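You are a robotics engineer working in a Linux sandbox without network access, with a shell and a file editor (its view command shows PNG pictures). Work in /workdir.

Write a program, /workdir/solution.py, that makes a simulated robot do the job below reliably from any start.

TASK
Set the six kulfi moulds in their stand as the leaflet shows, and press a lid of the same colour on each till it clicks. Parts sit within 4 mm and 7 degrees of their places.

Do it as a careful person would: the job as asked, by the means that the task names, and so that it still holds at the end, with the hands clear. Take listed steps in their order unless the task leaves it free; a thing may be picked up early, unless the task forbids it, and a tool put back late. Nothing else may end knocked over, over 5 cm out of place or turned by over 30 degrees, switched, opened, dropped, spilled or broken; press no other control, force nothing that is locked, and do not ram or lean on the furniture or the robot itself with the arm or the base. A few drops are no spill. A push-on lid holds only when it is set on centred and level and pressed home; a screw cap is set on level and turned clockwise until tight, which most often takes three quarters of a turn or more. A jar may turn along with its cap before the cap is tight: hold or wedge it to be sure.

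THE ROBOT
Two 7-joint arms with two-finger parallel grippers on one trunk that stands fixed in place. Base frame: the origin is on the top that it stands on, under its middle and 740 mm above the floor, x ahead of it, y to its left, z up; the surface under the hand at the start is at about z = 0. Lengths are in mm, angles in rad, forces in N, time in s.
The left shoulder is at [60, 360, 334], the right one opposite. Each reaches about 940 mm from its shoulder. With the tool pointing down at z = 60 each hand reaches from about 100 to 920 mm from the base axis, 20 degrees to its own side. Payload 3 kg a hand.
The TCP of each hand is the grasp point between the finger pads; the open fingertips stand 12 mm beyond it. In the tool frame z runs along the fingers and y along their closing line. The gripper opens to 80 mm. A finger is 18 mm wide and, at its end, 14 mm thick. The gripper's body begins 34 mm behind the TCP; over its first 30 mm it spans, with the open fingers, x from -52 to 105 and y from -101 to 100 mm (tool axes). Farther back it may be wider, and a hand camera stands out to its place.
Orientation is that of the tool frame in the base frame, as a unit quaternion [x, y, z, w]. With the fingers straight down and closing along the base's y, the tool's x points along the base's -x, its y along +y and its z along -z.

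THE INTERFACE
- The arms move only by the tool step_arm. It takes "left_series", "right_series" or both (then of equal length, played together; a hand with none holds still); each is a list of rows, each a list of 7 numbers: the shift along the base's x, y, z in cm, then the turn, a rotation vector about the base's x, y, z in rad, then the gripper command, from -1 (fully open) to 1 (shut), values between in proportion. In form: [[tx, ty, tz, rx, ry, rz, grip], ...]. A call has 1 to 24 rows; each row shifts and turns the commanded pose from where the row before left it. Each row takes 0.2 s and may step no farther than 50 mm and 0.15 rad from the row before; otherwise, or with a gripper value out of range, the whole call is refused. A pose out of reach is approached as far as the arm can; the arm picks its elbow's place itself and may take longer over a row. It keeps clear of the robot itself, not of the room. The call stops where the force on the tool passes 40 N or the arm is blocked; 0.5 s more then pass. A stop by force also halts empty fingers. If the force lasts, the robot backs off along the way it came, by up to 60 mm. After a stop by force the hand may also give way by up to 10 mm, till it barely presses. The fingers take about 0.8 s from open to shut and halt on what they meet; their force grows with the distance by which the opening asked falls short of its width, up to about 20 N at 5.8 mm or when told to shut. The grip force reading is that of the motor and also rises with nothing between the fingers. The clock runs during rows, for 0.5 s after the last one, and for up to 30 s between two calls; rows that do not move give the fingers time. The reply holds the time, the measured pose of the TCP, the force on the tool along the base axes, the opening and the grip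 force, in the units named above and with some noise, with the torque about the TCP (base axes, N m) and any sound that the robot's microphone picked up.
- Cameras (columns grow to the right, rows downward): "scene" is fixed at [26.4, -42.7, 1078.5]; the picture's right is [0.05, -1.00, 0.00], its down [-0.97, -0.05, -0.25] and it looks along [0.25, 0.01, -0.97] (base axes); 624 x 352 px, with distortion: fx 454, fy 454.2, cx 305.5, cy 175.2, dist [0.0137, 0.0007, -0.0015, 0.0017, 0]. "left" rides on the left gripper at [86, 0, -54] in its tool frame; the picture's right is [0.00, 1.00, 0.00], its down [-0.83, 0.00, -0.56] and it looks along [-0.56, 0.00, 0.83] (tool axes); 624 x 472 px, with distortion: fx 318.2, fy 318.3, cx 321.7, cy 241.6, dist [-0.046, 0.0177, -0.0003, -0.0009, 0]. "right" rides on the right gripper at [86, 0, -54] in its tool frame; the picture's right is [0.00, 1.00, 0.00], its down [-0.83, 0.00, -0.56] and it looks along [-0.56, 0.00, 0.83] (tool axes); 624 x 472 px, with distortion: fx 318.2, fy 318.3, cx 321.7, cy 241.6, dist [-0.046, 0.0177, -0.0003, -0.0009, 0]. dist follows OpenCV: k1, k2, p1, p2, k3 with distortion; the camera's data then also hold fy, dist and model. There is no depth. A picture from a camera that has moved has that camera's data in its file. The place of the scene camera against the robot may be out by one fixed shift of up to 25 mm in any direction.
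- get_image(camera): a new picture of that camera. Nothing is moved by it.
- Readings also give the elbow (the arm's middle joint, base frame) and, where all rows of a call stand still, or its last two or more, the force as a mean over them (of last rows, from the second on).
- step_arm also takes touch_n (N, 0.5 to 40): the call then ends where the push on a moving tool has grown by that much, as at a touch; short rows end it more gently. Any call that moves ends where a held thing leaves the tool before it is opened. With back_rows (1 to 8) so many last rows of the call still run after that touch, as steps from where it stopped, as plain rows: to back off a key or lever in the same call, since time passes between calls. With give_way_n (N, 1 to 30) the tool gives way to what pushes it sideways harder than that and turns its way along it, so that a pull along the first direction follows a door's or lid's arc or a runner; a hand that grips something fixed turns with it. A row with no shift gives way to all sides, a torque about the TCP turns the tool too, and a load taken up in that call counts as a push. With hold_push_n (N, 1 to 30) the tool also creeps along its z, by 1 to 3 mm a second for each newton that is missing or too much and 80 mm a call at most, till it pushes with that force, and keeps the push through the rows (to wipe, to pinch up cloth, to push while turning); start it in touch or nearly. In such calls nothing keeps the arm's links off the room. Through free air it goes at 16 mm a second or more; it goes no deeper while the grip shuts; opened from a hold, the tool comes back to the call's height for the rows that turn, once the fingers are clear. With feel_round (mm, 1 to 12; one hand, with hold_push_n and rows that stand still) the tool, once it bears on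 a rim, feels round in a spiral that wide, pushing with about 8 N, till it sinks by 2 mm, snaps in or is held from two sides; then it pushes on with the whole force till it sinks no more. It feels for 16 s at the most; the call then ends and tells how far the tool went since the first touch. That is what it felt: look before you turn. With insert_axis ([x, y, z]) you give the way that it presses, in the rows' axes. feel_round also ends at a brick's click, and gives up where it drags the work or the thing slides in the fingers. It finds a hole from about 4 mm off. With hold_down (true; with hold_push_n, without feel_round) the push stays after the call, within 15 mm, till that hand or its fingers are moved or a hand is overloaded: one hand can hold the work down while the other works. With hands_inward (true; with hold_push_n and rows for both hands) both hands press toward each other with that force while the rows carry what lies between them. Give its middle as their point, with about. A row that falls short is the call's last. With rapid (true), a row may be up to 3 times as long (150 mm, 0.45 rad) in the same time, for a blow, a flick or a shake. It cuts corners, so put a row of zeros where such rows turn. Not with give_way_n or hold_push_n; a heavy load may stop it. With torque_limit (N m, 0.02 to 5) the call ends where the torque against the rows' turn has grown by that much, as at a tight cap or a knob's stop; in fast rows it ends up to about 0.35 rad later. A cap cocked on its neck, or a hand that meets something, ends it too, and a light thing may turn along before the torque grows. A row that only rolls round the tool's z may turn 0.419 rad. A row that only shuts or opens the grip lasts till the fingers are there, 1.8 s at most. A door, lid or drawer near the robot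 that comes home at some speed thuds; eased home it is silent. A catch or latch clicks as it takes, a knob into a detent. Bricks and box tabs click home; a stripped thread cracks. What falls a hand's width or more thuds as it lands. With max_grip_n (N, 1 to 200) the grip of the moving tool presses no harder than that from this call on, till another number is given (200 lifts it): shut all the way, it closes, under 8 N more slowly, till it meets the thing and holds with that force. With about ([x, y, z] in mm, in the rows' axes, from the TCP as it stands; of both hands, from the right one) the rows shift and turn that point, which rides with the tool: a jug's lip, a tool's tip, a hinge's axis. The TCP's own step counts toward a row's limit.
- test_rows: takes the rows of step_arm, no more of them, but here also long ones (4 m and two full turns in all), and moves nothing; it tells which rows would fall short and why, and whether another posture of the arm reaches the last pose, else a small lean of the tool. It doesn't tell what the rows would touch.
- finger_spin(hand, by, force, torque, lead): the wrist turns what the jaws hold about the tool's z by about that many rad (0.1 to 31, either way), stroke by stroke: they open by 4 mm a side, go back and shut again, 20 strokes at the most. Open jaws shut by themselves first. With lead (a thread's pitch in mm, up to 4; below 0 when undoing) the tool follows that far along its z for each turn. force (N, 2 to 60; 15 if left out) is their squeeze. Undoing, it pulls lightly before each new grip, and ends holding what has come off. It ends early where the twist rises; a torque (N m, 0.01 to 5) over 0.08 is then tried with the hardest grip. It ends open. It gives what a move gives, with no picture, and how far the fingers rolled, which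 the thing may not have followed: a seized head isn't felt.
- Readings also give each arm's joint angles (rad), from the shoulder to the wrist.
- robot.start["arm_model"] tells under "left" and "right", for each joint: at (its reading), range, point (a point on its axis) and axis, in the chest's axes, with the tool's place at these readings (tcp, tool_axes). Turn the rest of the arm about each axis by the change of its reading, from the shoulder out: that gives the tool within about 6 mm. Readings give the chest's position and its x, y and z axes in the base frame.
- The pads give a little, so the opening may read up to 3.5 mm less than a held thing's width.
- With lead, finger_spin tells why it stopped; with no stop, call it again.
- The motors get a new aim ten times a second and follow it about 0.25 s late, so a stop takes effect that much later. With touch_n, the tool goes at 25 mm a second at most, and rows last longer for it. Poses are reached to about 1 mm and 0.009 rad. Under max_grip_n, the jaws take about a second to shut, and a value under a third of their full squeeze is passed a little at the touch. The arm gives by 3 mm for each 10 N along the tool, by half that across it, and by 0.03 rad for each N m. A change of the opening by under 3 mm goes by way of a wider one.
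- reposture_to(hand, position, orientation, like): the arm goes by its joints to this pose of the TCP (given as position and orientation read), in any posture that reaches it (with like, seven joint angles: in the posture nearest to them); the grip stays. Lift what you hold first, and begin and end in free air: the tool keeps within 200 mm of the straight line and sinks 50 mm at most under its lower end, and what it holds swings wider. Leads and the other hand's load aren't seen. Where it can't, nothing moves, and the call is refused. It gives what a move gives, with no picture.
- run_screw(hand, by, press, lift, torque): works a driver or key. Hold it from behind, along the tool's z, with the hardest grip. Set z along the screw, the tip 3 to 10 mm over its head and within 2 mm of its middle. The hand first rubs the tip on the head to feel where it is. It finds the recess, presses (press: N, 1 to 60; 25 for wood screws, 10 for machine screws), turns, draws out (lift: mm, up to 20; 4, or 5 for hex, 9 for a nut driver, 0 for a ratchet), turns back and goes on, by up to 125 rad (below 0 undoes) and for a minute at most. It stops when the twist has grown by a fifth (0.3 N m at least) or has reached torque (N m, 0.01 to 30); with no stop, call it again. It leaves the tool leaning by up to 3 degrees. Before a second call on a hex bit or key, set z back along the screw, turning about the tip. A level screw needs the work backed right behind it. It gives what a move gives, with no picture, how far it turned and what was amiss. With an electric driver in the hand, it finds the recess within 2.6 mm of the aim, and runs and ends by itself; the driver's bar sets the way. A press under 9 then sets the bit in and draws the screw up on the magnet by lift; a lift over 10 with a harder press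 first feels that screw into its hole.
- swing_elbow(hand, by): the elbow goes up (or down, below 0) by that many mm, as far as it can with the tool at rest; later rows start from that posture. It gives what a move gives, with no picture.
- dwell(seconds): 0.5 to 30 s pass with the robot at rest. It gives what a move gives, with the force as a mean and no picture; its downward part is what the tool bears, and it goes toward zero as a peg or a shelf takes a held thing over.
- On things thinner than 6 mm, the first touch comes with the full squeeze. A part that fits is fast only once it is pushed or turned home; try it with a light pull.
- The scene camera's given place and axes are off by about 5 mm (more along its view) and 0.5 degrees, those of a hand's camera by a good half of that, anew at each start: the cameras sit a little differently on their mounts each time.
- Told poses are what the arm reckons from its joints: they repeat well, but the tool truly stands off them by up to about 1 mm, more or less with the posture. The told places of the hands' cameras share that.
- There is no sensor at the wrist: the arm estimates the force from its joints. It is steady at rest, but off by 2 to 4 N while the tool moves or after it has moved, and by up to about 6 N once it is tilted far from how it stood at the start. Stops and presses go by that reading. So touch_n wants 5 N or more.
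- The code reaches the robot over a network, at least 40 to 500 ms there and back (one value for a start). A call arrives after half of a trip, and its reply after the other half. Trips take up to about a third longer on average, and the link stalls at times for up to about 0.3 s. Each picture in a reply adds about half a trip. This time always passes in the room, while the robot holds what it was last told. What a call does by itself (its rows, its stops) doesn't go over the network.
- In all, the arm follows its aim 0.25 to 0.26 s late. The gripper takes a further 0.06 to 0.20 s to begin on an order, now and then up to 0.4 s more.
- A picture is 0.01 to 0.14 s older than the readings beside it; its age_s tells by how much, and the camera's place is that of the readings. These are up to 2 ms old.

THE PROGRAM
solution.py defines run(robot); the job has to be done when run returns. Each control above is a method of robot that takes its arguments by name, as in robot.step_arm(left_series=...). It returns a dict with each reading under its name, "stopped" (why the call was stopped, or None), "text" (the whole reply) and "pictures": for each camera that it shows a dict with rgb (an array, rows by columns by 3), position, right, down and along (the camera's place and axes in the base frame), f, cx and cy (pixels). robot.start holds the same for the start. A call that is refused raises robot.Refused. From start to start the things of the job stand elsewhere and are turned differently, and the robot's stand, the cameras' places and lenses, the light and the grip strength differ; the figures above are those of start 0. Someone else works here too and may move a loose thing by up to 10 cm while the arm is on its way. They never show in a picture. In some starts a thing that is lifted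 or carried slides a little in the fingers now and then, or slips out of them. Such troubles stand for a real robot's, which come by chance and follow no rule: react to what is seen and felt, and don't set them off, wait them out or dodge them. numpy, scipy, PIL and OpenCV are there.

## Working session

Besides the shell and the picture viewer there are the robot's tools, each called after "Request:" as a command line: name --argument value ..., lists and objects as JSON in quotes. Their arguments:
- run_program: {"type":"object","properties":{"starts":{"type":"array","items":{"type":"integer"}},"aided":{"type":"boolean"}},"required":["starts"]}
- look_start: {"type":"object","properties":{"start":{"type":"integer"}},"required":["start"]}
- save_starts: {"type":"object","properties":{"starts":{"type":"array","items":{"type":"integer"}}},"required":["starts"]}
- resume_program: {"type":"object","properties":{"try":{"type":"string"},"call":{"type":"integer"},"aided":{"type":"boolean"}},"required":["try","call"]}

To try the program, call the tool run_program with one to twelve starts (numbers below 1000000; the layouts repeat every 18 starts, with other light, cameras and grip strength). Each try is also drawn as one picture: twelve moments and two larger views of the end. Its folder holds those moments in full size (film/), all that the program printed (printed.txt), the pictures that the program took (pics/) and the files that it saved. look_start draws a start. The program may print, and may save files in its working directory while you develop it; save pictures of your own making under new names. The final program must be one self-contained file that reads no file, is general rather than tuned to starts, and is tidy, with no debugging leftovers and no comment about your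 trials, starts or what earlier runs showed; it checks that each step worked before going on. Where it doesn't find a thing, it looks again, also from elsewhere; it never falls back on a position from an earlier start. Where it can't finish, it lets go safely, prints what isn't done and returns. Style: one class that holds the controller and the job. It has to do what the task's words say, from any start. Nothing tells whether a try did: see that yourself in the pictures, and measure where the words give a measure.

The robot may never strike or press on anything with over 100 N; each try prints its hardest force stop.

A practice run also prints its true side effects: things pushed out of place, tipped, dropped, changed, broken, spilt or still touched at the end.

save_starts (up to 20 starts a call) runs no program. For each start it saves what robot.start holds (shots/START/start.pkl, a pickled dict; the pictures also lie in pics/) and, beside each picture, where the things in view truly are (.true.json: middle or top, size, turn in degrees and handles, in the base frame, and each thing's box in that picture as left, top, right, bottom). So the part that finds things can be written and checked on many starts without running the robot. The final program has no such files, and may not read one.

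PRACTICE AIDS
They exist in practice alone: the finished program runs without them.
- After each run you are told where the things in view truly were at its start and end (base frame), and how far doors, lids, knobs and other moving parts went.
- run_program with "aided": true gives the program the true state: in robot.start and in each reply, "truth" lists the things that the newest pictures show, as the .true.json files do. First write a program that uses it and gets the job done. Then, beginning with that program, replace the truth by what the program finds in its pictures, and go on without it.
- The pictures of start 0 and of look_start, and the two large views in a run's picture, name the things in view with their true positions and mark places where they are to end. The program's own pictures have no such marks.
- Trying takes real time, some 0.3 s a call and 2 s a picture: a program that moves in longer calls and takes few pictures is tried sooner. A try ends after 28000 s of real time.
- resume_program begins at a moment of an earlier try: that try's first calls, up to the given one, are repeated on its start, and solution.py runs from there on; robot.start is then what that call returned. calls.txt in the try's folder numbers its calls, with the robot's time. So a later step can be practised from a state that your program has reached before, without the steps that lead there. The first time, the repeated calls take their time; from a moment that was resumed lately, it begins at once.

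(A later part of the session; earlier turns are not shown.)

```bash
cd /workdir && cat src/a_head.py src/b_arms.py src/c_cam.py
```

```text
"""Set six kulfi moulds in their stand as the leaflet shows, and press their lids on.

The hand cameras survey the table and read the leaflet. Each part is then fetched, measured in
the fingers, set in its place by sight and touch, and looked at once more.

Lengths are in mm. A tool pose is (x, y, z, yaw, pitch, roll); at no pitch and roll the fingers
point down, and a positive pitch raises the camera's side.
"""
import itertools
from collections import Counter
from contextlib import suppress
from types import SimpleNamespace as Record

import cv2
import numpy as np
from scipy import ndimage
from scipy.optimize import least_squares
from scipy.spatial import KDTree
from scipy.spatial.transform import Rotation

UP = np.array([0.0, 0.0, 1.0])
RISE = np.array([0.0, 0.0, 1.0, 0.0, 0.0, 0.0])

# The set. A part's origin is the middle of its top, and its z runs up its axis.
COLOURS = {"yellow": (33, 62, 0.36), "green": (70, 165, 0.14), "pink": (305, 357, 0.16)}  # hues, least saturation
PROFILE = {"mould": ((21.5, 0.0), (22.6, -1.0), (16.2, -78.0)),
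           "lid": ((24.0, 0.0), (25.5, -1.7), (25.5, -16.5))}
MOUTH, FILLING = (20.6, 0.0), (20.5, -2.9)  # inside a mould
HEIGHT = {"mould": 78.0, "lid": 16.5}
RADIUS = {"mould": 22.5, "lid": 25.5}
SEATED = {"mould": 85.0, "lid": 90.5}
ATTITUDES = {"mould": ((0.0, 1), (0.4, 8), (0.9, 16), (1.49, 24)),  # tilts, and in how many directions
             "lid": ((0.0, 1), (0.4, 6), (0.9, 10), (1.57, 16))}
STAND_HALF, STAND_TOP, PLATE, HOLE_RADIUS = (112.0, 74.0), 46.0, 2.0, 20.7
HOLES = [(u, v) for v in (36.0, -36.0) for u in (72.0, 0.0, -72.0)]
PLACES = [f"{row} {column}" for row in ("back", "front") for column in ("right", "middle", "left")]

# What else is on the table.
TRAY_HALF, TRAY_FLOOR, TRAY_RIM = (125.0, 90.0), 4.0, 13.0
LEAFLET_HALF, LEAFLET_HEIGHT, LEAFLET_DEPTH, LEAFLET_LEAN = 210.0, 265.0, 193.0, 0.53
DISCS = [(0.0, y, z) for z in (86.5, 42.0) for y in (-171.7, -127.0, -82.3)]  # the leaflet's picture of HOLES
TABLE = (100.0, 740.0, -700.0, 700.0)
SPACE = np.moveaxis(np.mgrid[100:820:10.0, -760:760:10.0, 0:140:15.0], 0, -1)  # where other things may stand

# The robot.
SIDE = {"left": 1.0, "right": -1.0}
OTHER = {"left": "right", "right": "left"}
SHOULDER, UPPER_ARM, FOREARM = np.array([60.0, 360.0, 334.0]), 326.6, 392.8
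HAND_BOXES = [((-34, -103, -100), (34, 103, -33)), ((30, -22, -100), (108, 22, -46)),
              ((-52, -60, -100), (-30, 60, -42)), ((-70, -70, -270), (50, 70, -100))]
HIGH = 350.0
POSTURE = [0.0, -0.27, 0.0, 2.28, 0.0, 1.73, 0.0]  # the joints of a parked arm
MEETING = (400.0, 0.0, 320.0)  # where one hand passes a part to the other
MEETING_POSTURE = {"left": [0.6, -0.25, -0.55, 2.7, 1.55, 1.35, 1.45],
                   "right": [0.6, -0.25, -0.55, 2.7, 1.55, 1.35, -0.15]}
PITCHES = (0.0, 0.2, -0.2, 0.35, -0.45, 0.5, 0.65, -0.7, 0.8, 1.0, 1.15)  # of the tool against a part's axis
CROSS_PITCHES = (1.3, 1.5, 1.75, -1.0, -1.25, -1.5, -1.75)  # these only serve to move a part that lies on its side
RESTS = {"mould": (0.0, 0.2, 1.49), "lid": (0.0, 0.25, 0.5, 0.8, 1.1)}  # tilts at which a part may be let go
VIEWPOINTS = [(480, 330, 0.25), (450, 60, 0.15), (400, 140, 0.6), (390, 420, 0.6)]  # x, y to the side, pitch
GRIP_DEPTH = {"mould": 12.0, "lid": 2.0}
OPENING = {"mould": 64.0, "lid": 68.0}
HOVER = {"mould": 165.0, "lid": 120.0}
MISSES, TRIES = 2, 7  # with one hold on a part, and at one step


class KulfiJob:
    """The controller of both arms and their cameras, and the job itself."""

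    class Setback(Exception):
        """A step did not go as planned."""

    def __init__(self, robot):
        self.robot = robot
        self.reading = robot.start
        self.heard = []
        self.grip = dict.fromkeys(SIDE, -1.0)
        self.mounts = {hand: self.set_up_camera(hand) for hand in SIDE}
        self.stand = None
        self.leaflet = None
        self.trays = []
        self.clutter = np.ones(SPACE.shape[:3], bool)
        self.parts = []
        self.seated = {}
        self.clicked = set()
        self.held = None
        self.failures = []
        self.surveys = 0

    # ------------------------------------------------------------------ arms

    @staticmethod
    def tool_axes(pose):
        return Rotation.from_euler("ZXY", (pose[3], pose[5], np.pi + pose[4])).as_matrix()

    @staticmethod
    def azimuth(hand, point):
        return np.arctan2(point[1] - SIDE[hand] * SHOULDER[1], point[0] - SHOULDER[0])

    def unwound(self, hand, point, yaw):
        """The yaw, give or take whole turns, that lies within the wrist's range at this point."""
        middle = self.azimuth(hand, point) - SIDE[hand] * np.pi / 4
        return middle + (yaw - middle + np.pi) % (2 * np.pi) - np.pi

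    def pose_of(self, hand, tcp, tool):
        yaw, roll, pitch = Rotation.from_matrix(tool).as_euler("ZXY")
        return np.array([*tcp, self.unwound(hand, tcp, yaw), pitch % (2 * np.pi) - np.pi, roll])

    def pose(self, hand):
        tool = Rotation.from_quat(self.reading[f"{hand}_orientation"]).as_matrix()
        return self.pose_of(hand, self.reading[f"{hand}_position"], tool)

    def gap(self, hand):
        return float(self.reading[f"{hand}_finger_gap"])

    @staticmethod
    def spaced(start, goals, step, swing):
        """Poses along the straight lines through the goals, no farther apart than step and swing."""
        poses = []
        for goal in goals:
            change = goal - start
            count = int(max(np.linalg.norm(change[:3]) / step, np.abs(change[3:]).sum() / swing)) + 1
            poses += [start + change * k / count for k in range(1, count + 1)]
            start = goal
        return poses

    def rows(self, hand, start, poses):
        rows = []
        for a, b in zip([start, *poses], poses):
            turn = Rotation.from_matrix(self.tool_axes(b) @ self.tool_axes(a).T).as_rotvec()
            rows.append([float(value) for value in (*(b[:3] - a[:3]) / 10, *turn, self.grip[hand])])
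        return rows

    def send(self, hand, rows, **options):
        """Play rows on one arm; tell why it stopped early, if it did."""
        for first in range(0, len(rows), 24):
            self.reading = self.robot.step_arm(**{f"{hand}_series": rows[first:first + 24]}, **options)
            if self.reading.get("heard"):
                self.heard.append(str(self.reading["heard"]))
            if self.reading["stopped"]:
                return self.reading["stopped"]
        return None

    def glide(self, hand, goals, step=45.0, **options):
        """Move through the goals in straight lines, resting at each; tell why it stopped, if it did."""
        start, poses = self.pose(hand), []
        for a, b in zip([start, *goals], goals):
            poses += self.spaced(a, [b], step, 0.145) + [b]
        return self.send(hand, self.rows(hand, start, poses), **options)

    def move(self, hand, goals, **options):
        """Move through free air."""
        stopped = self.glide(hand, goals, **options)
        pose = self.pose(hand)
        askew = np.abs(self.tool_axes(pose) - self.tool_axes(goals[-1])).max()
        if stopped or np.linalg.norm((pose - goals[-1])[:3]) > 8 or askew > 0.06:
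            raise self.Setback(f"the {hand} hand didn't arrive: {stopped or 'out of reach'}")

    def settle(self, hand, goal, tolerance):
        """Move a short way, and correct until the tool stands right over the goal."""
        self.move(hand, [goal], step=15.0)
        for _ in range(5):
            miss = goal - self.pose(hand)
            if np.linalg.norm(miss[:2]) < tolerance:
                break
            self.move(hand, [goal - 0.3 * miss])

    def swing(self, hand, tcp, tool, posture):
        """Go by the joints to a pose high over the table; tell whether the arm got there."""
        try:
            self.reading = self.robot.reposture_to(hand=hand, position=tcp.tolist(), like=posture,
                                                   orientation=Rotation.from_matrix(tool).as_quat().tolist())
        except self.robot.Refused:
            return False
        return np.linalg.norm(self.pose(hand)[:3] - tcp) < 8

    def set_fingers(self, hand, gap):
        self.grip[hand] = 1 - gap / 40
        pose = self.pose(hand)
        self.send(hand, self.rows(hand, pose, [pose]))

    def in_reach(self, hand, goals):
        """Whether the robot says that it can follow this way."""
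        start = self.pose(hand)
        poses = self.spaced(start, goals, 120.0, 0.6)
        if len(poses) > 24:
            return False
        try:
            reply = self.robot.test_rows(**{f"{hand}_series": self.rows(hand, start, poses)})
        except self.robot.Refused:
            return False
        return "fall short" not in reply["text"]

    # ------------------------------------------------------------------ cameras

    def set_up_camera(self, hand):
        """Take a hand camera's mount and white balance from the start's picture."""
        picture = self.robot.start["pictures"][hand]
        tcp, tool = self.pose(hand)[:3], self.tool_axes(self.pose(hand))
        axes = np.array([picture["right"], picture["down"], picture["along"]], float)
        rgb = np.asarray(picture["rgb"], np.float32).reshape(-1, 3)[::7]
        rgb = rgb[(rgb.max(1) < 245) & (rgb.min(1) > 50)]
        gain = np.ones(3, np.float32)
        for spread in (0.3, 0.15):
            shown = rgb * gain
            grey = rgb[np.ptp(shown, axis=1) < spread * shown.max(1)]
            if len(grey) > 200:
                gain = 1 / np.median(grey / grey.mean(1, keepdims=True), axis=0)
        return Record(place=tool.T @ (picture["position"] - tcp), gain=gain, error=np.zeros(6), known=False,
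                      axes=Rotation.from_matrix(axes @ tool).as_matrix())

    def make_view(self, hand, picture, tcp, gap):
        """A picture with the tool's pose, its colours in balance and the fingers masked."""
        mount = self.mounts[hand]
        axes = np.array([picture["right"], picture["down"], picture["along"]], float)
        raw = np.asarray(picture["rgb"], np.float32) / 255
        clipped = np.clip((raw.min(2, keepdims=True) - 0.85) / 0.13, 0, 1)
        rgb = raw * (mount.gain * (1 - clipped) + clipped)
        red, green, blue = np.moveaxis(rgb, 2, 0)
        hue, saturation, value = cv2.split(cv2.cvtColor(cv2.GaussianBlur(rgb, (0, 0), 0.6), cv2.COLOR_RGB2HSV))
        colours = {name: ((hue > low) & (hue < high) & (saturation > least) & (value > 0.06)).astype(np.float32)
                   for name, (low, high, least) in COLOURS.items()}
        view = Record(hand=hand, tcp=np.array(tcp, float), lens=picture, rgb=rgb, colours=colours,
                      hue=hue, saturation=saturation, value=value,
                      tool=Rotation.from_matrix(axes.T @ mount.axes).as_matrix(),
                      tones=np.dstack([(red + green + blue) / 3, red - green, green - blue]),
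                      clear=np.ones(rgb.shape[:2], np.uint8))
        for side in (1, -1):
            corners = [(x * wide, side * (gap / 2 + y), z) for x in (-1, 1)
                       for wide, y, z in ((10, -2, 13), (10, 16, 13), (10, -2, -9), (14, 2, -40), (14, 32, -40))]
            self.blank(view, view.clear, view.tcp + np.array(corners) @ view.tool.T)
        return view

    def look(self, hand):
        picture = self.robot.get_image(camera=hand)["pictures"][hand]
        return self.make_view(hand, picture, self.pose(hand)[:3], self.gap(hand))

    def eye(self, view, error=None):
        """The camera's place and its axes (as rows) for a view."""
        mount = self.mounts[view.hand]
        error = mount.error if error is None else error
        tool = view.tool @ Rotation.from_rotvec(error[3:]).as_matrix()
        return view.tcp + view.tool @ (mount.place + error[:3]), mount.axes @ tool.T

    def project(self, view, points, error=None):
        """Pixels of points in the base frame; what lies outside the lens's field lands far off."""
        origin, axes = self.eye(view, error)
        x, y, depth = np.moveaxis((np.asarray(points, float) - origin) @ axes.T, -1, 0)
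        depth = np.maximum(depth, np.hypot(x, y) / 6 + 1e-6)
        x, y = x / depth, y / depth
        lens = view.lens
        k1, k2, p1, p2, k3 = lens.get("dist", np.zeros(5))
        r2 = np.minimum(x * x + y * y, 2.0)
        scale = 1 + r2 * (k1 + r2 * (k2 + r2 * k3))
        u = x * scale + 2 * p1 * x * y + p2 * (r2 + 2 * x * x)
        v = y * scale + 2 * p2 * x * y + p1 * (r2 + 2 * y * y)
        return np.stack([lens["f"] * u + lens["cx"], lens.get("fy", lens["f"]) * v + lens["cy"]], -1)

    def rays(self, view, pixels):
        """The directions in which these pixels look, in the base frame."""
        lens = view.lens
        matrix = np.array([[lens["f"], 0, lens["cx"]], [0, lens.get("fy", lens["f"]), lens["cy"]], [0, 0, 1]])
        flat = cv2.undistortPoints(np.array(pixels, float)[:, None], matrix, np.array(lens.get("dist", np.zeros(5))))
        return np.c_[flat[:, 0], np.ones(len(flat))] @ self.eye(view)[1]

    @staticmethod
    def patches(view, colour, largest, least_fill):
        """The centres of the patches of a colour in a picture."""
        mask = view.colours[colour].astype(np.uint8) * view.clear
        _, _, stats, centres = cv2.connectedComponentsWithStats(mask)
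        return [centre for centre, (_, _, width, height, area) in zip(centres[1:], stats[1:])
                if 80 < area < largest and area > least_fill * width * height]

    def blank(self, view, mask, points):
        """Clear the outline of a convex body in a picture's mask."""
        hull = cv2.convexHull(self.project(view, points).astype(np.float32))
        cv2.fillConvexPoly(mask, np.round(hull).astype(np.int32), 0)

    @staticmethod
    def sample(image, pixels):
        """The image at an array of pixel places; 0 outside it."""
        grid = np.asarray(pixels, np.float32).reshape(len(pixels), -1, 2)
        return cv2.remap(image, grid, None, cv2.INTER_LINEAR).reshape(pixels.shape[:-1] + image.shape[2:])

    # ------------------------------------------------------------------ edge models

    @staticmethod
    def turn(yaw):
        c, s = np.cos(yaw), np.sin(yaw)
        return np.array([[c, -s, 0.0], [s, c, 0.0], [0.0, 0.0, 1.0]])

    @staticmethod
    def ring(radius, z, count=60):
        """Points of a level circle, and its outward directions."""
        angle = np.arange(count) * 2 * np.pi / count
        outward = np.stack([np.cos(angle), np.sin(angle), np.zeros(count)], 1)
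        return radius * outward + z * UP, outward

    @staticmethod
    def rectangle(half, z, corner=3.0, step=5.0):
        """Points along the sides of a level rectangle, and its outward directions."""
        points, outward = [], []
        for k, sign in itertools.product((0, 1), (1, -1)):
            normal, along = sign * np.eye(3)[k], np.eye(3)[1 - k]
            span = half[1 - k] - corner
            for t in np.linspace(-span, span, int(2 * span / step)):
                points.append(half[k] * normal + t * along + z * UP)
                outward.append(normal)
        return np.array(points), np.array(outward)

    def stand_edges(self, eye=None):
        """The top plate's edges with their tangents; its lower edges too where the eye sees them."""
        circle, outward = self.ring(HOLE_RADIUS, 0, 32)
        pieces = [self.rectangle(STAND_HALF, 0)] + [(circle + (u, v, 0), -outward) for hole, (u, v) in enumerate(HOLES)
                                                    if (hole, "mould") not in self.seated]
        points, outward = (np.vstack(column) for column in zip(*pieces))
        if eye is not None:
            shown = np.sum(outward * (eye - points), 1) > 0.2 * eye[2]
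            points, outward = np.vstack([points, points[shown] - PLATE * UP]), np.vstack([outward, outward[shown]])
        return points, np.cross(UP, outward)

    def filled_stand_edges(self, eye=None):
        """The stand's edges, and those of the tops of the parts that sit in it."""
        pieces = [self.stand_edges(eye)]
        for hole, kind in self.seated:
            if kind == "lid" or (hole, "lid") not in self.seated:
                circle, outward = self.ring(RADIUS[kind] - 0.5, SEATED[kind] - STAND_TOP - 1, 32)
                pieces.append((circle + (*HOLES[hole], 0), np.cross(UP, outward)))
        return [np.vstack(column) for column in zip(*pieces)]

    def tray_edges(self, eye=None):
        pieces = [self.rectangle(np.subtract(TRAY_HALF, inset), 0, corner=18.0) for inset in (0.0, 3.0)]
        points, outward = (np.vstack(column) for column in zip(*pieces))
        return points, np.cross(UP, outward)

    def part_edges(self, kind, eye, lowest=-np.inf):
        """A part's outline and the edge of its top face, as seen from the eye in the part's frame."""
        profile = PROFILE[kind]
        rings = [self.ring(radius, z) for radius, z in profile]
        outward = rings[0][1]
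        around = np.cross(UP, outward)
        facing = [np.full(len(outward), eye[2])]
        for (r0, z0), (r1, z1), (points, _) in zip(profile, profile[1:], rings):
            facing.append(np.sum(((z0 - z1) * outward + (r1 - r0) * UP) * (eye - points), 1))
        facing.append(np.full(len(outward), profile[-1][1] - eye[2]))
        pieces = []
        for k, (points, _) in enumerate(rings):
            shown = (facing[k] > 0) != (facing[k + 1] > 0)
            if kind == "lid" and k != 1:
                shown |= facing[0 if k == 0 else -1] > 0
            pieces.append((points[shown], around[shown]))
        wall, (top, foot) = facing[2], (rings[1][0], rings[2][0])
        for i in np.flatnonzero((wall > 0) != np.roll(wall > 0, -1)):
            j = (i + 1) % len(wall)
            share = wall[i] / (wall[i] - wall[j])
            a, b = (ends[i] + share * (ends[j] - ends[i]) for ends in (top, foot))
            steps = np.arange(2.0, np.linalg.norm(b - a) - 1, 3.0)[:, None]
            along = (b - a) / np.linalg.norm(b - a)
            pieces.append((a + steps * along, np.tile(along, (len(steps), 1))))
        if kind == "mould" and eye[2] > 0:
            mouth, filling = self.ring(*MOUTH)[0], self.ring(*FILLING)[0]
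            far = np.sum(outward * (eye - mouth), 1) < 0
            pieces.append((np.where(far[:, None], filling, mouth), around))
        points, tangents = (np.vstack(column) for column in zip(*pieces))
        return points[points[:, 2] > lowest], tangents[points[:, 2] > lowest]

    # ------------------------------------------------------------------ finding and fitting models

    def edge_lines(self, view, points, tangents, reach):
        """The strength of colour edges along lines across a model's edges."""
        pixels = self.project(view, points)
        along = self.project(view, points + 0.1 * tangents) - pixels
        along /= np.linalg.norm(along, axis=1, keepdims=True) + 1e-9
        normals = along[:, ::-1] * (1, -1)
        offsets = np.arange(-np.ceil(reach) - 3, np.ceil(reach) + 3.1, 0.25)
        lines = pixels[:, None] + offsets[:, None] * normals[:, None]
        tones = sum(self.sample(view.tones, lines + shift * along[:, None]) for shift in (-1, 0, 1)) / 3
        slope = ndimage.gaussian_filter1d(tones, 2.0, axis=1, order=1, mode="nearest") * 4
        strength = np.linalg.norm(slope, axis=2)
        clear = ndimage.minimum_filter1d(self.sample(view.clear, lines), 17, axis=1) > 0
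        return Record(pixels=pixels, normals=normals, offsets=offsets, strength=strength * clear, clear=clear)

    @staticmethod
    def nearest_edges(lines, expected, window):
        """For each line the offset of the best edge near the expected one, and how far to trust it."""
        strength, rows = lines.strength, np.arange(len(expected))
        peak = (strength > np.roll(strength, 1, 1)) & (strength >= np.roll(strength, -1, 1))
        peak[:, [0, -1]] = False
        score = peak * strength * np.exp(-0.5 * ((lines.offsets - expected[:, None]) / window) ** 2)
        best = np.clip(score.argmax(1), 1, strength.shape[1] - 2)
        a, b, c = (strength[rows, best + k] for k in (-1, 0, 1))
        found = lines.offsets[best] + 0.25 * np.clip(0.5 * (c - a) / (2 * b - a - c + 1e-9), -1, 1)
        trust = b * b / (b * b + 0.02 ** 2) * (np.abs(found - expected) < 2.5 * window) * (score.max(1) > 0)
        return found, trust

    def fit(self, view, edges, place, guess, span):
        """Fit an edge model's pose: search a grid within span of the guess, then refine.

        place(values) gives the model's origin and axes, edges(eye) its edges in its own frame.
        """
        guess, span = np.array(guess, float), np.array(span, float)
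        values = guess.copy()
        for stage in range(4):
            origin, axes = place(values)
            local, tangents = edges(axes.T @ (self.eye(view)[0] - origin))
            pixels = self.project(view, origin + local @ axes.T)
            moved = [place(values + step) for step in np.diag(span) * 0.01]
            motion = np.stack([(self.project(view, o + local @ a.T) - pixels) * 100 for o, a in moved], 2)
            reach = min(np.abs(motion).sum(2).max(), 40.0) if stage == 0 else 3.0
            lines = self.edge_lines(view, origin + local @ axes.T, tangents @ axes.T, reach)
            seen = lines.clear[:, len(lines.offsets) // 2]
            if seen.sum() < 12:
                return Record(values=guess, support=0.0, seen=0.0, place=place(guess))
            jacobian = np.einsum("ni,nik->nk", lines.normals, motion)
            change = self.grid_search(lines, jacobian, seen) if stage == 0 else np.zeros(len(span))
            for window in ((1.5, 1.0) if stage < 2 else (1.0, 0.7)):
                found, trust = self.nearest_edges(lines, jacobian @ change, window)
                for _ in range(3):
                    weight = trust / (1 + ((found - jacobian @ change) / (0.5 * window)) ** 2)
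                    weighted = jacobian.T * weight
                    change = np.linalg.solve(weighted @ jacobian + np.eye(len(span)),
                                             weighted @ found - (values - guess) / span)
            values = values + change * span
        close = trust * (np.abs(found - jacobian @ change) < 1.0)
        return Record(values=values, place=place(values), support=close[seen].mean(), seen=seen.mean(),
                      local=local, normals=lines.normals, weight=weight,
                      pixels=lines.pixels + found[:, None] * lines.normals)

    @staticmethod
    def grid_search(lines, jacobian, seen):
        """The change, within plus or minus one for each value, that puts most of a model on edges."""
        sway = np.sqrt(np.mean(jacobian[seen] ** 2, 0))
        step = max(0.7, (np.prod(2 * sway + 1) / 6000) ** (1 / len(sway)))
        axes = [np.linspace(-1, 1, 2 * int(round(s / step)) + 1) if s > step / 2 else [0.0] for s in sway]
        grid = np.array(list(itertools.product(*axes)))
        votes = ndimage.gaussian_filter1d(lines.strength / (lines.strength + 0.03), 2 * step, axis=1)
        index = np.round((grid @ jacobian.T - lines.offsets[0]) * 4).astype(int)
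        score = votes[np.arange(len(votes)), np.clip(index, 0, votes.shape[1] - 1)].mean(1)
        return grid[np.argmax(score * (1 - 0.02 * np.sum(grid ** 2, 1)))]

    def top_view(self, view, z, step):
        """The directions of a picture's edges, laid out on the level plane at height z."""
        origin = self.eye(view)[0]
        reach = 1.6 * origin[2]
        x = np.arange(max(origin[0] - reach, TABLE[0]), min(origin[0] + reach, TABLE[1]), step)
        y = np.arange(max(origin[1] - reach, TABLE[2]), min(origin[1] + reach, TABLE[3]), step)
        points = np.stack(np.broadcast_arrays(x[:, None], y[None], z), -1)
        pixels = self.project(view, points)
        blur = max(0.3, 0.4 * step * view.lens["f"] / (origin[2] - z))
        tones = cv2.GaussianBlur(self.sample(cv2.GaussianBlur(view.tones, (0, 0), blur), pixels), (0, 0), 0.7)
        clear = cv2.erode(self.sample(view.clear, pixels), np.ones((5, 5), np.uint8))
        dx, dy = np.gradient(tones, axis=(0, 1))
        energy = np.sum(dx * dx + dy * dy, 2)
        scale = clear / (energy + 0.025 ** 2)
        return Record(x=x, y=y, step=step, field=(np.sum(dx * dx - dy * dy, 2) * scale, np.sum(2 * dx * dy, 2) * scale))

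    @staticmethod
    def match(top, points, tangents):
        """How well level edges fit a top view, for every place of their origin."""
        half = int(np.abs(points[:, :2]).max() / top.step) + 2
        rows, columns = (np.round(points[:, :2] / top.step).astype(int) + half).T
        pattern = (tangents[:, 1] ** 2 - tangents[:, 0] ** 2, -2 * tangents[:, 0] * tangents[:, 1])
        score = 0
        for field, weights in zip(top.field, pattern):
            kernel = np.zeros((2 * half + 1,) * 2, np.float32)
            np.add.at(kernel, (rows, columns), weights)
            score = score + cv2.filter2D(field.astype(np.float32), -1, kernel, borderType=cv2.BORDER_CONSTANT)
        return score

    def level_place(self, values):
        """The pose of something level, from its x, y, z and yaw."""
        return np.array(values[:3]), self.turn(values[3])

    def find_level(self, view, edges, z, leeway, heading=0.0):
        """Search a whole picture for a level model at height z, turned up to a quarter turn from the heading."""
        points, tangents = edges()
        layers = [(self.top_view(view, z + rise, 3.0), points[:, 2] == rise) for rise in np.unique(points[:, 2])]
        peaks = []
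        for yaw in heading + np.radians(np.arange(-90, 90, 2.5)):
            axes = self.turn(yaw)
            score = sum(self.match(top, points[on] @ axes.T, tangents[on] @ axes.T) for top, on in layers)
            i, j = np.unravel_index(score.argmax(), score.shape)
            peaks.append((score[i, j], layers[0][0].x[i], layers[0][0].y[j], z, yaw))
        return self.fit(view, edges, self.level_place, max(peaks)[1:], (5, 5, leeway, 0.03))

    def adjust_mount(self, hand, fits):
        """Find the camera's true seat from views of the stand at several turns of the wrist."""
        def misfit(values):
            origin, axes = self.level_place((*values[:2], STAND_TOP, values[2]))
            errors = [np.sqrt(fit.weight) * np.sum(fit.normals * (
                self.project(view, origin + fit.local @ axes.T, values[3:]) - fit.pixels), 1) for view, fit in fits]
            return np.concatenate(errors + [values[3:] / (5.0, 5.0, 5.0, 0.006, 0.006, 0.002)])

        x, y, _, yaw = fits[0][1].values
        best = least_squares(misfit, [x, y, yaw, *self.mounts[hand].error],
                             x_scale=[1, 1, 0.01, 1, 1, 1, 0.003, 0.003, 0.003])
        self.mounts[hand].error = best.x[3:]
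        return best.x[:3], np.sqrt(np.mean(best.fun ** 2))
```

```bash
cd /workdir && cat src/d_parts.py src/e_table.py src/f_plan.py
```

```text
    # ------------------------------------------------------------------ moulds and lids in a picture

    def body(self, part, margin=0.0):
        """Points on the circles of a part, in the base frame."""
        local = np.vstack([self.ring(radius + margin, z + margin * (1 if z > -5 else -1), 24)[0]
                           for radius, z in PROFILE[part.kind][1:]])
        return part.origin + local @ part.axes.T

    @staticmethod
    def middle(part):
        return part.origin - HEIGHT[part.kind] / 2 * part.axes[:, 2]

    @staticmethod
    def lying(part):
        return part.axes[2, 2] < 0.5

    def known_parts(self):
        return [*self.parts, *self.seated.values()]

    def without(self, view, parts=(), bodies=()):
        """The view with some parts, and other bodies given by their corners, masked."""
        masked = Record(**{**vars(view), "clear": view.clear.copy()})
        for points in [*bodies, *(self.body(part, 1.5) for part in parts)]:
            self.blank(view, masked.clear, points)
        return masked

    def colour_at(self, view, kind, origin, axes, lowest=-np.inf):
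        """The colour that a part's skin shows at this pose, and on what share of it."""
        eye = axes.T @ (self.eye(view)[0] - origin)
        (r0, z0), (r1, z1) = PROFILE[kind][1:]
        glancing = abs(eye[2]) < 0.68 * np.linalg.norm(eye)  # gloss then hides the colour of the top
        points = [self.ring(radius, 0, 24)[0] for radius in ((21.6,) if kind == "mould" else (8, 15, 21))
                  if not glancing]
        for share in ((0.1, 0.25, 0.4, 0.55, 0.7) if kind == "mould" else (0.4,)):
            circle, outward = self.ring(r0 + share * (r1 - r0), z0 + share * (z1 - z0), 24)
            ray = (eye - circle) / np.linalg.norm(eye - circle, axis=1, keepdims=True)
            facing = np.sum((outward + (r1 - r0) / (z0 - z1) * UP) * ray, 1)
            points.append(circle[(facing > 0.12) & (circle[:, 2] > lowest)])
        pixels = self.project(view, origin + np.vstack(points + [np.zeros((0, 3))]) @ axes.T)
        pixels = pixels[self.sample(view.clear, pixels) > 0] if len(pixels) else pixels
        if len(pixels) < 6:
            return None, 0.0
        shares = {name: self.sample(mask, pixels).mean() for name, mask in view.colours.items()}
        return max(shares.items(), key=lambda item: item[1])

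    def fit_part(self, view, kind, place, guess, span, lowest=-np.inf):
        """Fit a part's pose; its score tells how well edges and colour bear the fit out."""
        part = self.fit(view, lambda eye: self.part_edges(kind, eye, lowest), place, guess, span)
        part.kind, (part.origin, part.axes) = kind, part.place
        part.colour, share = self.colour_at(view, kind, part.origin, part.axes, lowest)
        part.score = part.support * min(1.0, share / 0.7)
        part.distance = np.linalg.norm(part.origin - self.eye(view)[0])
        return part

    def stands_out(self, view, part):
        """Whether a part's colour ends at its outline, as that of a fold in a cloth doesn't."""
        halo = cv2.convexHull(self.project(view, self.body(part, 7.0)).astype(np.float32))[:, 0]
        return self.sample(view.colours[part.colour] * view.clear, halo).mean() < 0.15

    @staticmethod
    def upright_place(values):
        return np.array(values), np.eye(3)

    def find_upright_parts(self, view):
        """The moulds and lids that stand on the table or on a tray."""
        parts = []
        for kind in PROFILE:
            z = HEIGHT[kind] + TRAY_FLOOR / 2
            top = self.top_view(view, z, 2.0)
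            circle, outward = self.ring(RADIUS[kind] - 1.2, 0)
            score = self.match(top, circle, np.cross(UP, outward)) / len(circle)
            for i, j in np.argwhere((score > 0.25) & (score == ndimage.maximum_filter(score, 9))):
                guess = np.array([top.x[i], top.y[j], z])
                if self.colour_at(view, kind, guess, np.eye(3))[1] > 0.4:
                    parts.append(self.fit_part(view, kind, self.upright_place, guess, (4, 4, 2)))
        return parts

    def locate_parts(self, views):
        """The parts on which two views from different places agree."""
        sightings = [(part, self.eye(view)[0]) for view in views for part in self.find_upright_parts(view)
                     if part.score > (0.5 if part.kind == "lid" else 0.4) and self.stands_out(view, part)]
        pairs = [(a, b) for (a, here), (b, there) in itertools.combinations(sightings, 2)
                 if (a.kind, a.colour) == (b.kind, b.colour) and np.linalg.norm(here - there) > 90
                 and np.linalg.norm((a.origin - b.origin)[:2]) < 6]
        parts = []
        for pair in sorted(pairs, key=lambda pair: -pair[0].score - pair[1].score):
            part = min(pair, key=lambda part: part.distance)
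            twins = sum((other.kind, other.colour) == (part.kind, part.colour) for other in parts)
            if twins < 2 and all(np.linalg.norm((part.origin - other.origin)[:2]) > 35 for other in parts):
                parts.append(part)
        return parts

    def fit_loose(self, view, part, span, lean):
        """Fit a part in any attitude, from a guess at it."""
        def place(values):
            axes = part.axes @ Rotation.from_rotvec((values[3], values[4], 0.0)).as_matrix()
            return values[:3] + HEIGHT[part.kind] / 2 * axes[:, 2], axes

        return self.fit_part(view, part.kind, place, (*self.middle(part), 0.0, 0.0), (*span, lean, lean))

    @staticmethod
    def turned_over(part):
        return Record(**{**vars(part), "origin": part.origin - HEIGHT[part.kind] * part.axes[:, 2],
                         "axes": part.axes * (1, -1, -1)})

    def hollowness(self, view, lid):
        """How much darker a band is, on the far side of a lid's upper face, than what lies on both sides of it."""
        x, y, _ = (lid.origin - self.eye(view)[0]) @ lid.axes
        angles, radii = np.arctan2(y, x) + np.linspace(-0.7, 0.7, 15), np.arange(4.0, 25.0, 0.5)
        local = radii[:, None, None] * np.c_[np.cos(angles), np.sin(angles), 0 * angles]
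        shade = np.median(self.sample(view.tones, self.project(view, lid.origin + local @ lid.axes.T))[..., 0], 1)
        banks = np.minimum(np.maximum.accumulate(shade), np.maximum.accumulate(shade[::-1])[::-1])
        return np.max(1 - shade / (banks + 1e-6))

    def colour_spots(self, views, colour):
        """Places at which the lines of sight to patches of a colour meet, each with the two views."""
        sights = [(view, self.eye(view)[0], self.rays(view, [centre])[0])
                  for view in views for centre in self.patches(view, colour, 6000, 0.3)]
        meetings = []
        for (first, a, u), (second, b, v) in itertools.combinations(sights, 2):
            if np.linalg.norm(a - b) > 90:
                s, t = np.linalg.lstsq(np.c_[u, -v], b - a, rcond=None)[0]
                spot, miss = (a + s * u + b + t * v) / 2, np.linalg.norm(a + s * u - b - t * v)
                if miss < 12 and -5 < spot[2] < 115 and spot[0] > TABLE[0]:
                    meetings.append((s + t + 20 * miss, spot, (first, second) if s < t else (second, first)))
        spots = []
        for _, spot, pair in sorted(meetings, key=lambda meeting: meeting[0]):
            if all(np.linalg.norm(spot - other) > 15 for other, _ in spots):
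                spots.append((spot, pair))
        return spots[:6]

    def fit_any_way(self, view, kind, middle):
        """Fits of a part about this middle from guesses in all attitudes, the best first."""
        attitudes = [Rotation.from_euler("ZY", (heading, tilt)).as_matrix() for tilt, count in ATTITUDES[kind]
                     for heading in np.arange(count) * 2 * np.pi / count]
        guesses = [Record(kind=kind, origin=middle + HEIGHT[kind] / 2 * axes[:, 2], axes=axes) for axes in attitudes]
        return sorted((self.fit_loose(view, guess, (6, 6, 6), 0.15) for guess in guesses), key=lambda fit: -fit.score)

    def find_stray(self, views, kind, colour):
        """A part that may have fallen over or landed on something; or None."""
        found = []
        for spot, (near, far) in self.colour_spots(views, colour):
            for fit in self.fit_any_way(near, kind, spot)[:4]:
                check = self.fit_loose(far, fit, (3, 3, 3), 0.08)
                part = self.fit_loose(near, check, (1, 1, 1), 0.03)
                if (part.colour == check.colour == colour and self.body(part)[:, 2].min() > -8
                        and self.stands_out(near, part)):
                    found.append((min(part.score, check.score) * min(1.0, part.seen / 0.6), part))
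        score, part = max(found, key=lambda item: item[0], default=(0.0, None))
        return part if score > 0.4 else None

    # ------------------------------------------------------------------ the leaflet, the trays and other things

    def leaflet_place(self, values):
        """The pose of the leaflet's sheet, from the middle of its foot and its yaw."""
        lean = Rotation.from_euler("y", LEAFLET_LEAN).as_matrix()
        return np.array([values[0], values[1], 0.0]), self.turn(values[2]) @ lean

    @staticmethod
    def leaflet_edges(eye=None):
        foot = [(0, y, 0) for y in np.arange(5 - LEAFLET_HALF, LEAFLET_HALF, 6)]
        sides = [(0, side * LEAFLET_HALF, z) for side in (1, -1) for z in np.arange(5, LEAFLET_HEIGHT, 5)]
        return np.array(foot + sides), np.array([(0, 1.0, 0)] * len(foot) + [(0, 0, 1.0)] * len(sides))

    def read_leaflet(self, view):
        """The leaflet's pose, with the colour that its picture from above gives each hole; or None."""
        blobs = [(centre, colour) for colour in COLOURS for centre in self.patches(view, colour, 3000, 0.62)]
        eye = self.eye(view)[0]
        for seed, _ in blobs if len(blobs) >= len(DISCS) else []:
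            group = sorted(blobs, key=lambda blob: np.linalg.norm(blob[0] - seed))[:len(DISCS)]
            pixels = np.array([centre for centre, _ in group])
            rays = self.rays(view, pixels)
            spots = (eye + rays * (55 - eye[2]) / rays[:, 2:])[:, :2]
            along = np.linalg.svd(spots - spots.mean(0))[2][0]
            along *= np.sign(along[1])
            rows = np.argsort(-spots @ (along[1], -along[0])).reshape(2, 3)
            order = np.concatenate([row[np.argsort(spots[row] @ along)] for row in rows])

            def misfit(values):
                origin, frame = self.leaflet_place(values)
                return (self.project(view, origin + np.array(DISCS) @ frame.T) - pixels[order]).ravel()

            best = least_squares(misfit, [*(spots.mean(0) - DISCS[1][1] * along), np.arctan2(-along[0], along[1])])
            if np.abs(best.fun).max() < 3.0:
                leaflet = self.fit(view, self.leaflet_edges, self.leaflet_place, best.x, (5, 6, 0.03))
                leaflet.colours = [group[k][1] for k in order]
                return leaflet
        return None

    def leaflet_points(self):
        """Points on the leaflet's sheet and on the prop behind it."""
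        x, y, yaw = self.leaflet.values
        ridge = LEAFLET_HEIGHT * np.tan(LEAFLET_LEAN)
        local = [(foot + share * (ridge - foot), across, share * LEAFLET_HEIGHT) for foot in (0, LEAFLET_DEPTH)
                 for share in np.linspace(0, 1, 24) for across in np.linspace(-LEAFLET_HALF, LEAFLET_HALF, 31)]
        return (x, y, 0) + np.array(local) @ self.turn(yaw).T

    def block(self, values, half):
        """The corners of a level box that stands on the table, given the pose of its top."""
        origin, axes = self.level_place(values)
        return origin + np.array(list(itertools.product((-half[0], half[0]), (-half[1], half[1]),
                                                        (0, -origin[2])))) @ axes.T

    def carve_clutter(self, view):
        """Strike off the clutter map the space through which this view sees bare wood, or a thing that is known."""
        wood = (view.hue > 11) & (view.hue < 32) & (view.saturation > 0.15) & (view.saturation < 0.7)
        if wood.any():
            wood &= view.saturation > 0.7 * np.median(view.saturation[wood])
        unknown = 1 - cv2.morphologyEx(wood.astype(np.uint8), cv2.MORPH_OPEN, np.ones((7, 7), np.uint8))
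        bodies = [self.body(part, 4) for part in self.known_parts()] + [self.block(self.stand, np.add(STAND_HALF, 5))]
        for points in bodies + [self.block(tray, np.add(TRAY_HALF, 6)) for tray in self.trays]:
            self.blank(view, unknown, points)
        self.clutter &= self.sample((1 - unknown) * view.clear, self.project(view, SPACE)) == 0

    def clutter_points(self):
        """Points on the outside of the space that has never been seen empty and rests on the table."""
        ground = self.clutter[..., 0].copy()
        if self.leaflet:
            ground &= KDTree(self.leaflet_points()[:, :2]).query(SPACE[:, :, 0, :2])[0] > 20
        ground = ndimage.binary_dilation(ndimage.binary_opening(ground, np.ones((3, 3))), np.ones((9, 9)))
        solid = self.clutter & ground[..., None]
        return SPACE[solid & ~ndimage.binary_erosion(solid)]

    # ------------------------------------------------------------------ keeping clear

    def hole_centre(self, hole, z):
        return np.array([*self.stand[:2], z]) + self.turn(self.stand[3]) @ (*HOLES[hole], 0)

    def floor_at(self, point):
        """The height of what lies under a point: a tray's floor, or the table."""
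        inside = [np.all(np.abs((point - tray[:3]) @ self.turn(tray[3]))[:2] < TRAY_HALF) for tray in self.trays]
        return TRAY_FLOOR if any(inside) else 0.0

    def obstacles(self, hand, but=()):
        """Points on all that the hand has to miss, each with the room to leave round it, and on the clutter."""
        columns = [(0, 0, 0), *(SHOULDER * (1, side, 0) for side in SIDE.values())]
        pieces = [(self.ring(65, z, 24)[0] + foot, 10.0) for foot in columns for z in range(0, 400, 25)]
        other = self.viewpoint(OTHER[hand], *VIEWPOINTS[-1])
        for low, high in HAND_BOXES:
            local = list(itertools.product(*(np.linspace(a, b, 5) for a, b in zip(low, high))))
            pieces.append((other[:3] + np.array(local) @ self.tool_axes(other).T, 25.0))
        if self.leaflet:
            pieces.append((self.leaflet_points(), 14.0))
        for tray in self.trays:
            rim = self.rectangle(np.subtract(TRAY_HALF, 3), -4, corner=4.0, step=4.0)[0]
            pieces.append((tray[:3] + rim @ self.turn(tray[3]).T, 5.0))
        if self.stand is not None:
            plate = [self.rectangle(np.subtract(STAND_HALF, inset), z, corner=0.0, step=6.0)[0]
                     for inset, z in ((0, -42), (0, -28), (0, -14), (0, -2), (15, -2), (35, -2), (55, -2))]
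            pieces.append((self.stand[:3] + np.vstack(plate) @ self.turn(self.stand[3]).T, 4.0))
        for part in self.known_parts():
            if not any(part is spared for spared in but):
                (r0, z0), (r1, z1) = PROFILE[part.kind][1:]
                rings = [self.ring(r0 + share * (r1 - r0), z0 + share * (z1 - z0), 30)[0]
                         for share in np.linspace(0, 1, int(HEIGHT[part.kind] / 12) + 2)]
                pieces.append((part.origin + np.vstack(rings + [self.ring(11, -1, 8)[0]]) @ part.axes.T, 2.0))
        solid = np.vstack([points for points, _ in pieces])
        return Record(points=solid, tree=KDTree(solid), clutter=self.clutter_points(),
                      room=np.concatenate([np.full(len(points), room) for points, room in pieces]))

    def crowding(self, world, pose, gap, load=None):
        """How tight it is round the hand and its load at a pose: 0 with ample room, infinite in touch."""
        tool = self.tool_axes(pose)
        boxes = [(pose[:3], tool, low, high, 4.0) for low, high in HAND_BOXES]
        for sign in (1, -1):
            for width, out, z0, z1 in ((9, 14, -9, 12), (11, 22, -20, -9), (13, 30, -34, -20)):
                y0, y1 = sorted((sign * min(gap / 2, 25), sign * (gap / 2 + out)))  # with the way that they shut
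                boxes.append((pose[:3], tool, (-width, y0, z0), (width, y1, z1), 0.0))
        if load:
            radius, carried = RADIUS[load.kind], self.carried(load, pose)
            boxes.append((carried.origin, carried.axes, (-radius, -radius, -HEIGHT[load.kind]), (radius, radius, 0), 0))
        near = np.linalg.norm(world.points - (pose[:3] - 90 * tool[:, 2]), axis=1) < 240
        clutter = world.clutter[np.linalg.norm(world.clutter - (pose[:3] - 50 * tool[:, 2]), axis=1) < 160]
        points, room, cost = np.vstack([world.points[near], clutter]), world.room[near], 0.0
        for origin, axes, low, high, margin in boxes:
            local = (points - origin) @ axes
            beyond = np.maximum(low - local, local - high)
            distance = np.linalg.norm(np.maximum(beyond, 0), axis=1) + np.minimum(beyond.max(1), 0) - margin
            clearance = np.min(distance[:len(room)] - room, initial=np.inf)
            if clearance < 0 or origin[2] + np.minimum(axes[2] * low, axes[2] * high).sum() < margin:
                return np.inf
            cost += max(0.0, 1 - clearance / (12 + 4 * margin)) ** 2
            cost += max(0.0, 1.5 - np.min(distance[len(room):], initial=np.inf) / 8)
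        return cost

    def screening(self, hand, world, pose, part):
        """How much stands between the hand's camera at a pose and a part: from 0 to 1."""
        eye = pose[:3] + self.tool_axes(pose) @ self.mounts[hand].place
        line = np.linspace(part.origin + 15 * UP, eye, 12)
        return max(0.0, 1 - world.tree.query(line)[0].min() / 20)

    def strain(self, hand, pose):
        """How near the arm is to the ends of its range at a pose: 0 at ease, infinite beyond them."""
        along = self.tool_axes(pose)[:, 2]
        flange = pose[:3] - 207 * along - SHOULDER * (1, SIDE[hand], 1)
        outward = flange - (flange @ along) * along
        wrist = flange - 88 * outward / np.linalg.norm(outward)
        span = np.linalg.norm(wrist)
        forearm = np.arccos(min(1.0, (span ** 2 + FOREARM ** 2 - UPPER_ARM ** 2) / (2 * span * FOREARM))) + 0.21
        bend = np.arccos(wrist @ along / span) - forearm
        twist = SIDE[hand] * (pose[3] - self.azimuth(hand, pose))
        slack = np.array([(span - 203) / 60, (705 - span) / 60, (bend + 0.5) / 0.35, (twist + 3.45) / 0.6,
                          (1.9 - twist) / 0.5, (SIDE[hand] * pose[1] + 400) / 200, (wrist[2] + 185) / 40])
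        return np.inf if slack.min() < 0 else np.sum(np.maximum(0, 1 - slack) ** 2) + 0.02 * twist ** 2

    @staticmethod
    def alike(a, b):
        return np.linalg.norm((a - b)[:2]) < 70 and np.abs(a - b)[3:] @ (1, 3, 3) < 0.5

    def trouble(self, hand, world, poses, gap, load=None):
        """The cost of the worst of these poses, and more where something went wrong before."""
        worst = max(self.strain(hand, pose) for pose in poses)
        for pose in poses[::-1]:
            if worst < np.inf:
                worst = max(worst, self.strain(hand, pose) + self.crowding(world, pose, gap, load))
        return worst + 1.5 * sum(side == hand and self.alike(pose, poses[-1]) for side, pose in self.failures)

    def yaws(self, hand, point):
        return self.azimuth(hand, point) + SIDE[hand] * np.radians(np.arange(-190, 101, 10))

    def routes(self, hand, world, goal):
        """Clear ways to a pose, each a list of poses: the straight one first, then by way of a corner."""
        start, gap = self.pose(hand), max(self.gap(hand), 40 * (1 - self.grip[hand]))
        ways = [[goal]]
        for z in (max(start[2], goal[2]), 200.0, HIGH):
            up, over = (pose + max(0.0, z - pose[2]) * RISE for pose in (start, goal))
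            ways.append([up, over, goal])
            for x, share in itertools.product((290.0, 350.0, 410.0, 470.0), (0.2, 0.5, 0.8)):
                corner = np.r_[x, (up + share * (over - up))[1:]]
                ways.append([up, corner, over, goal])
                ways.append([up, np.r_[corner[:3], up[3:]], np.r_[corner[:3], over[3:]], over, goal])
        ways = [[b for a, b in zip([start, *way], way) if np.abs(b - a).max() > 1e-6] or [goal] for way in ways]
        ways.sort(key=lambda way: np.linalg.norm(np.diff([start, *way], axis=0) * (1, 1, 1, 60, 60, 60), axis=1).sum())
        ends = max(self.crowding(world, pose, gap, self.held) for pose in (start, goal))
        for allowed in (min(ends, 3.0) + 0.4, 1e3):
            for way in ways:
                poses = self.spaced(start, way, 25.0, 0.25)
                if all(self.strain(hand, pose) < np.inf for pose in poses[2:]) and all(
                        self.crowding(world, pose, gap, self.held) <= allowed for pose in poses):
                    yield way

    def try_travel(self, hand, poses):
        """Go to the first of these poses, if there is a clear way and the arm can follow the rest too."""
        self.park(OTHER[hand])
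        for way in itertools.islice(self.routes(hand, self.obstacles(hand), poses[0]), 2):
            if self.in_reach(hand, way + poses[1:]):
                self.move(hand, way)
                return True
        return False

    def travel(self, hand, choices):
        if not any(self.try_travel(hand, poses) for poses in choices):
            raise self.Setback(f"the {hand} hand has no clear way")

    def viewpoint(self, hand, x, y, pitch):
        return np.array([x, SIDE[hand] * y, HIGH, 0.0, pitch, 0.0])

    def park(self, hand):
        """Take a hand up and to its own side, with its elbow on top."""
        home, start = self.viewpoint(hand, *VIEWPOINTS[-1]), self.pose(hand)
        if np.linalg.norm((start - home)[:3]) < 20:
            return
        wound = abs(self.reading[f"{hand}_joint angles"][2]) > 1.0
        if start[2] < MEETING[2] - 40:
            goal = self.viewpoint(hand, *VIEWPOINTS[-2]) if wound else home
            ways = itertools.islice(self.routes(hand, self.obstacles(hand), goal), 4)
            way = next((way for way in ways if self.in_reach(hand, way)), None)
            if way:
                self.move(hand, way)
            else:
                self.glide(hand, [np.r_[start[:2], HIGH, start[3:]]])
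                wound = True
        if wound or abs(start[4]) + abs(start[5]) > 1.2:
            self.swing(hand, home[:3], self.tool_axes(home), POSTURE)
        if np.linalg.norm((self.pose(hand) - home)[:3]) > 20:
            self.move(hand, [home])

    def best_few(self, options, count=5):
        """The cheapest of some (cost, poses), leaving out those much like a cheaper one."""
        chosen = []
        for cost, poses in sorted(options, key=lambda option: option[0]):
            if cost < np.inf and not any(self.alike(poses[-1], other[-1]) for _, other in chosen):
                chosen.append((cost, poses))
        return chosen[:count]
```

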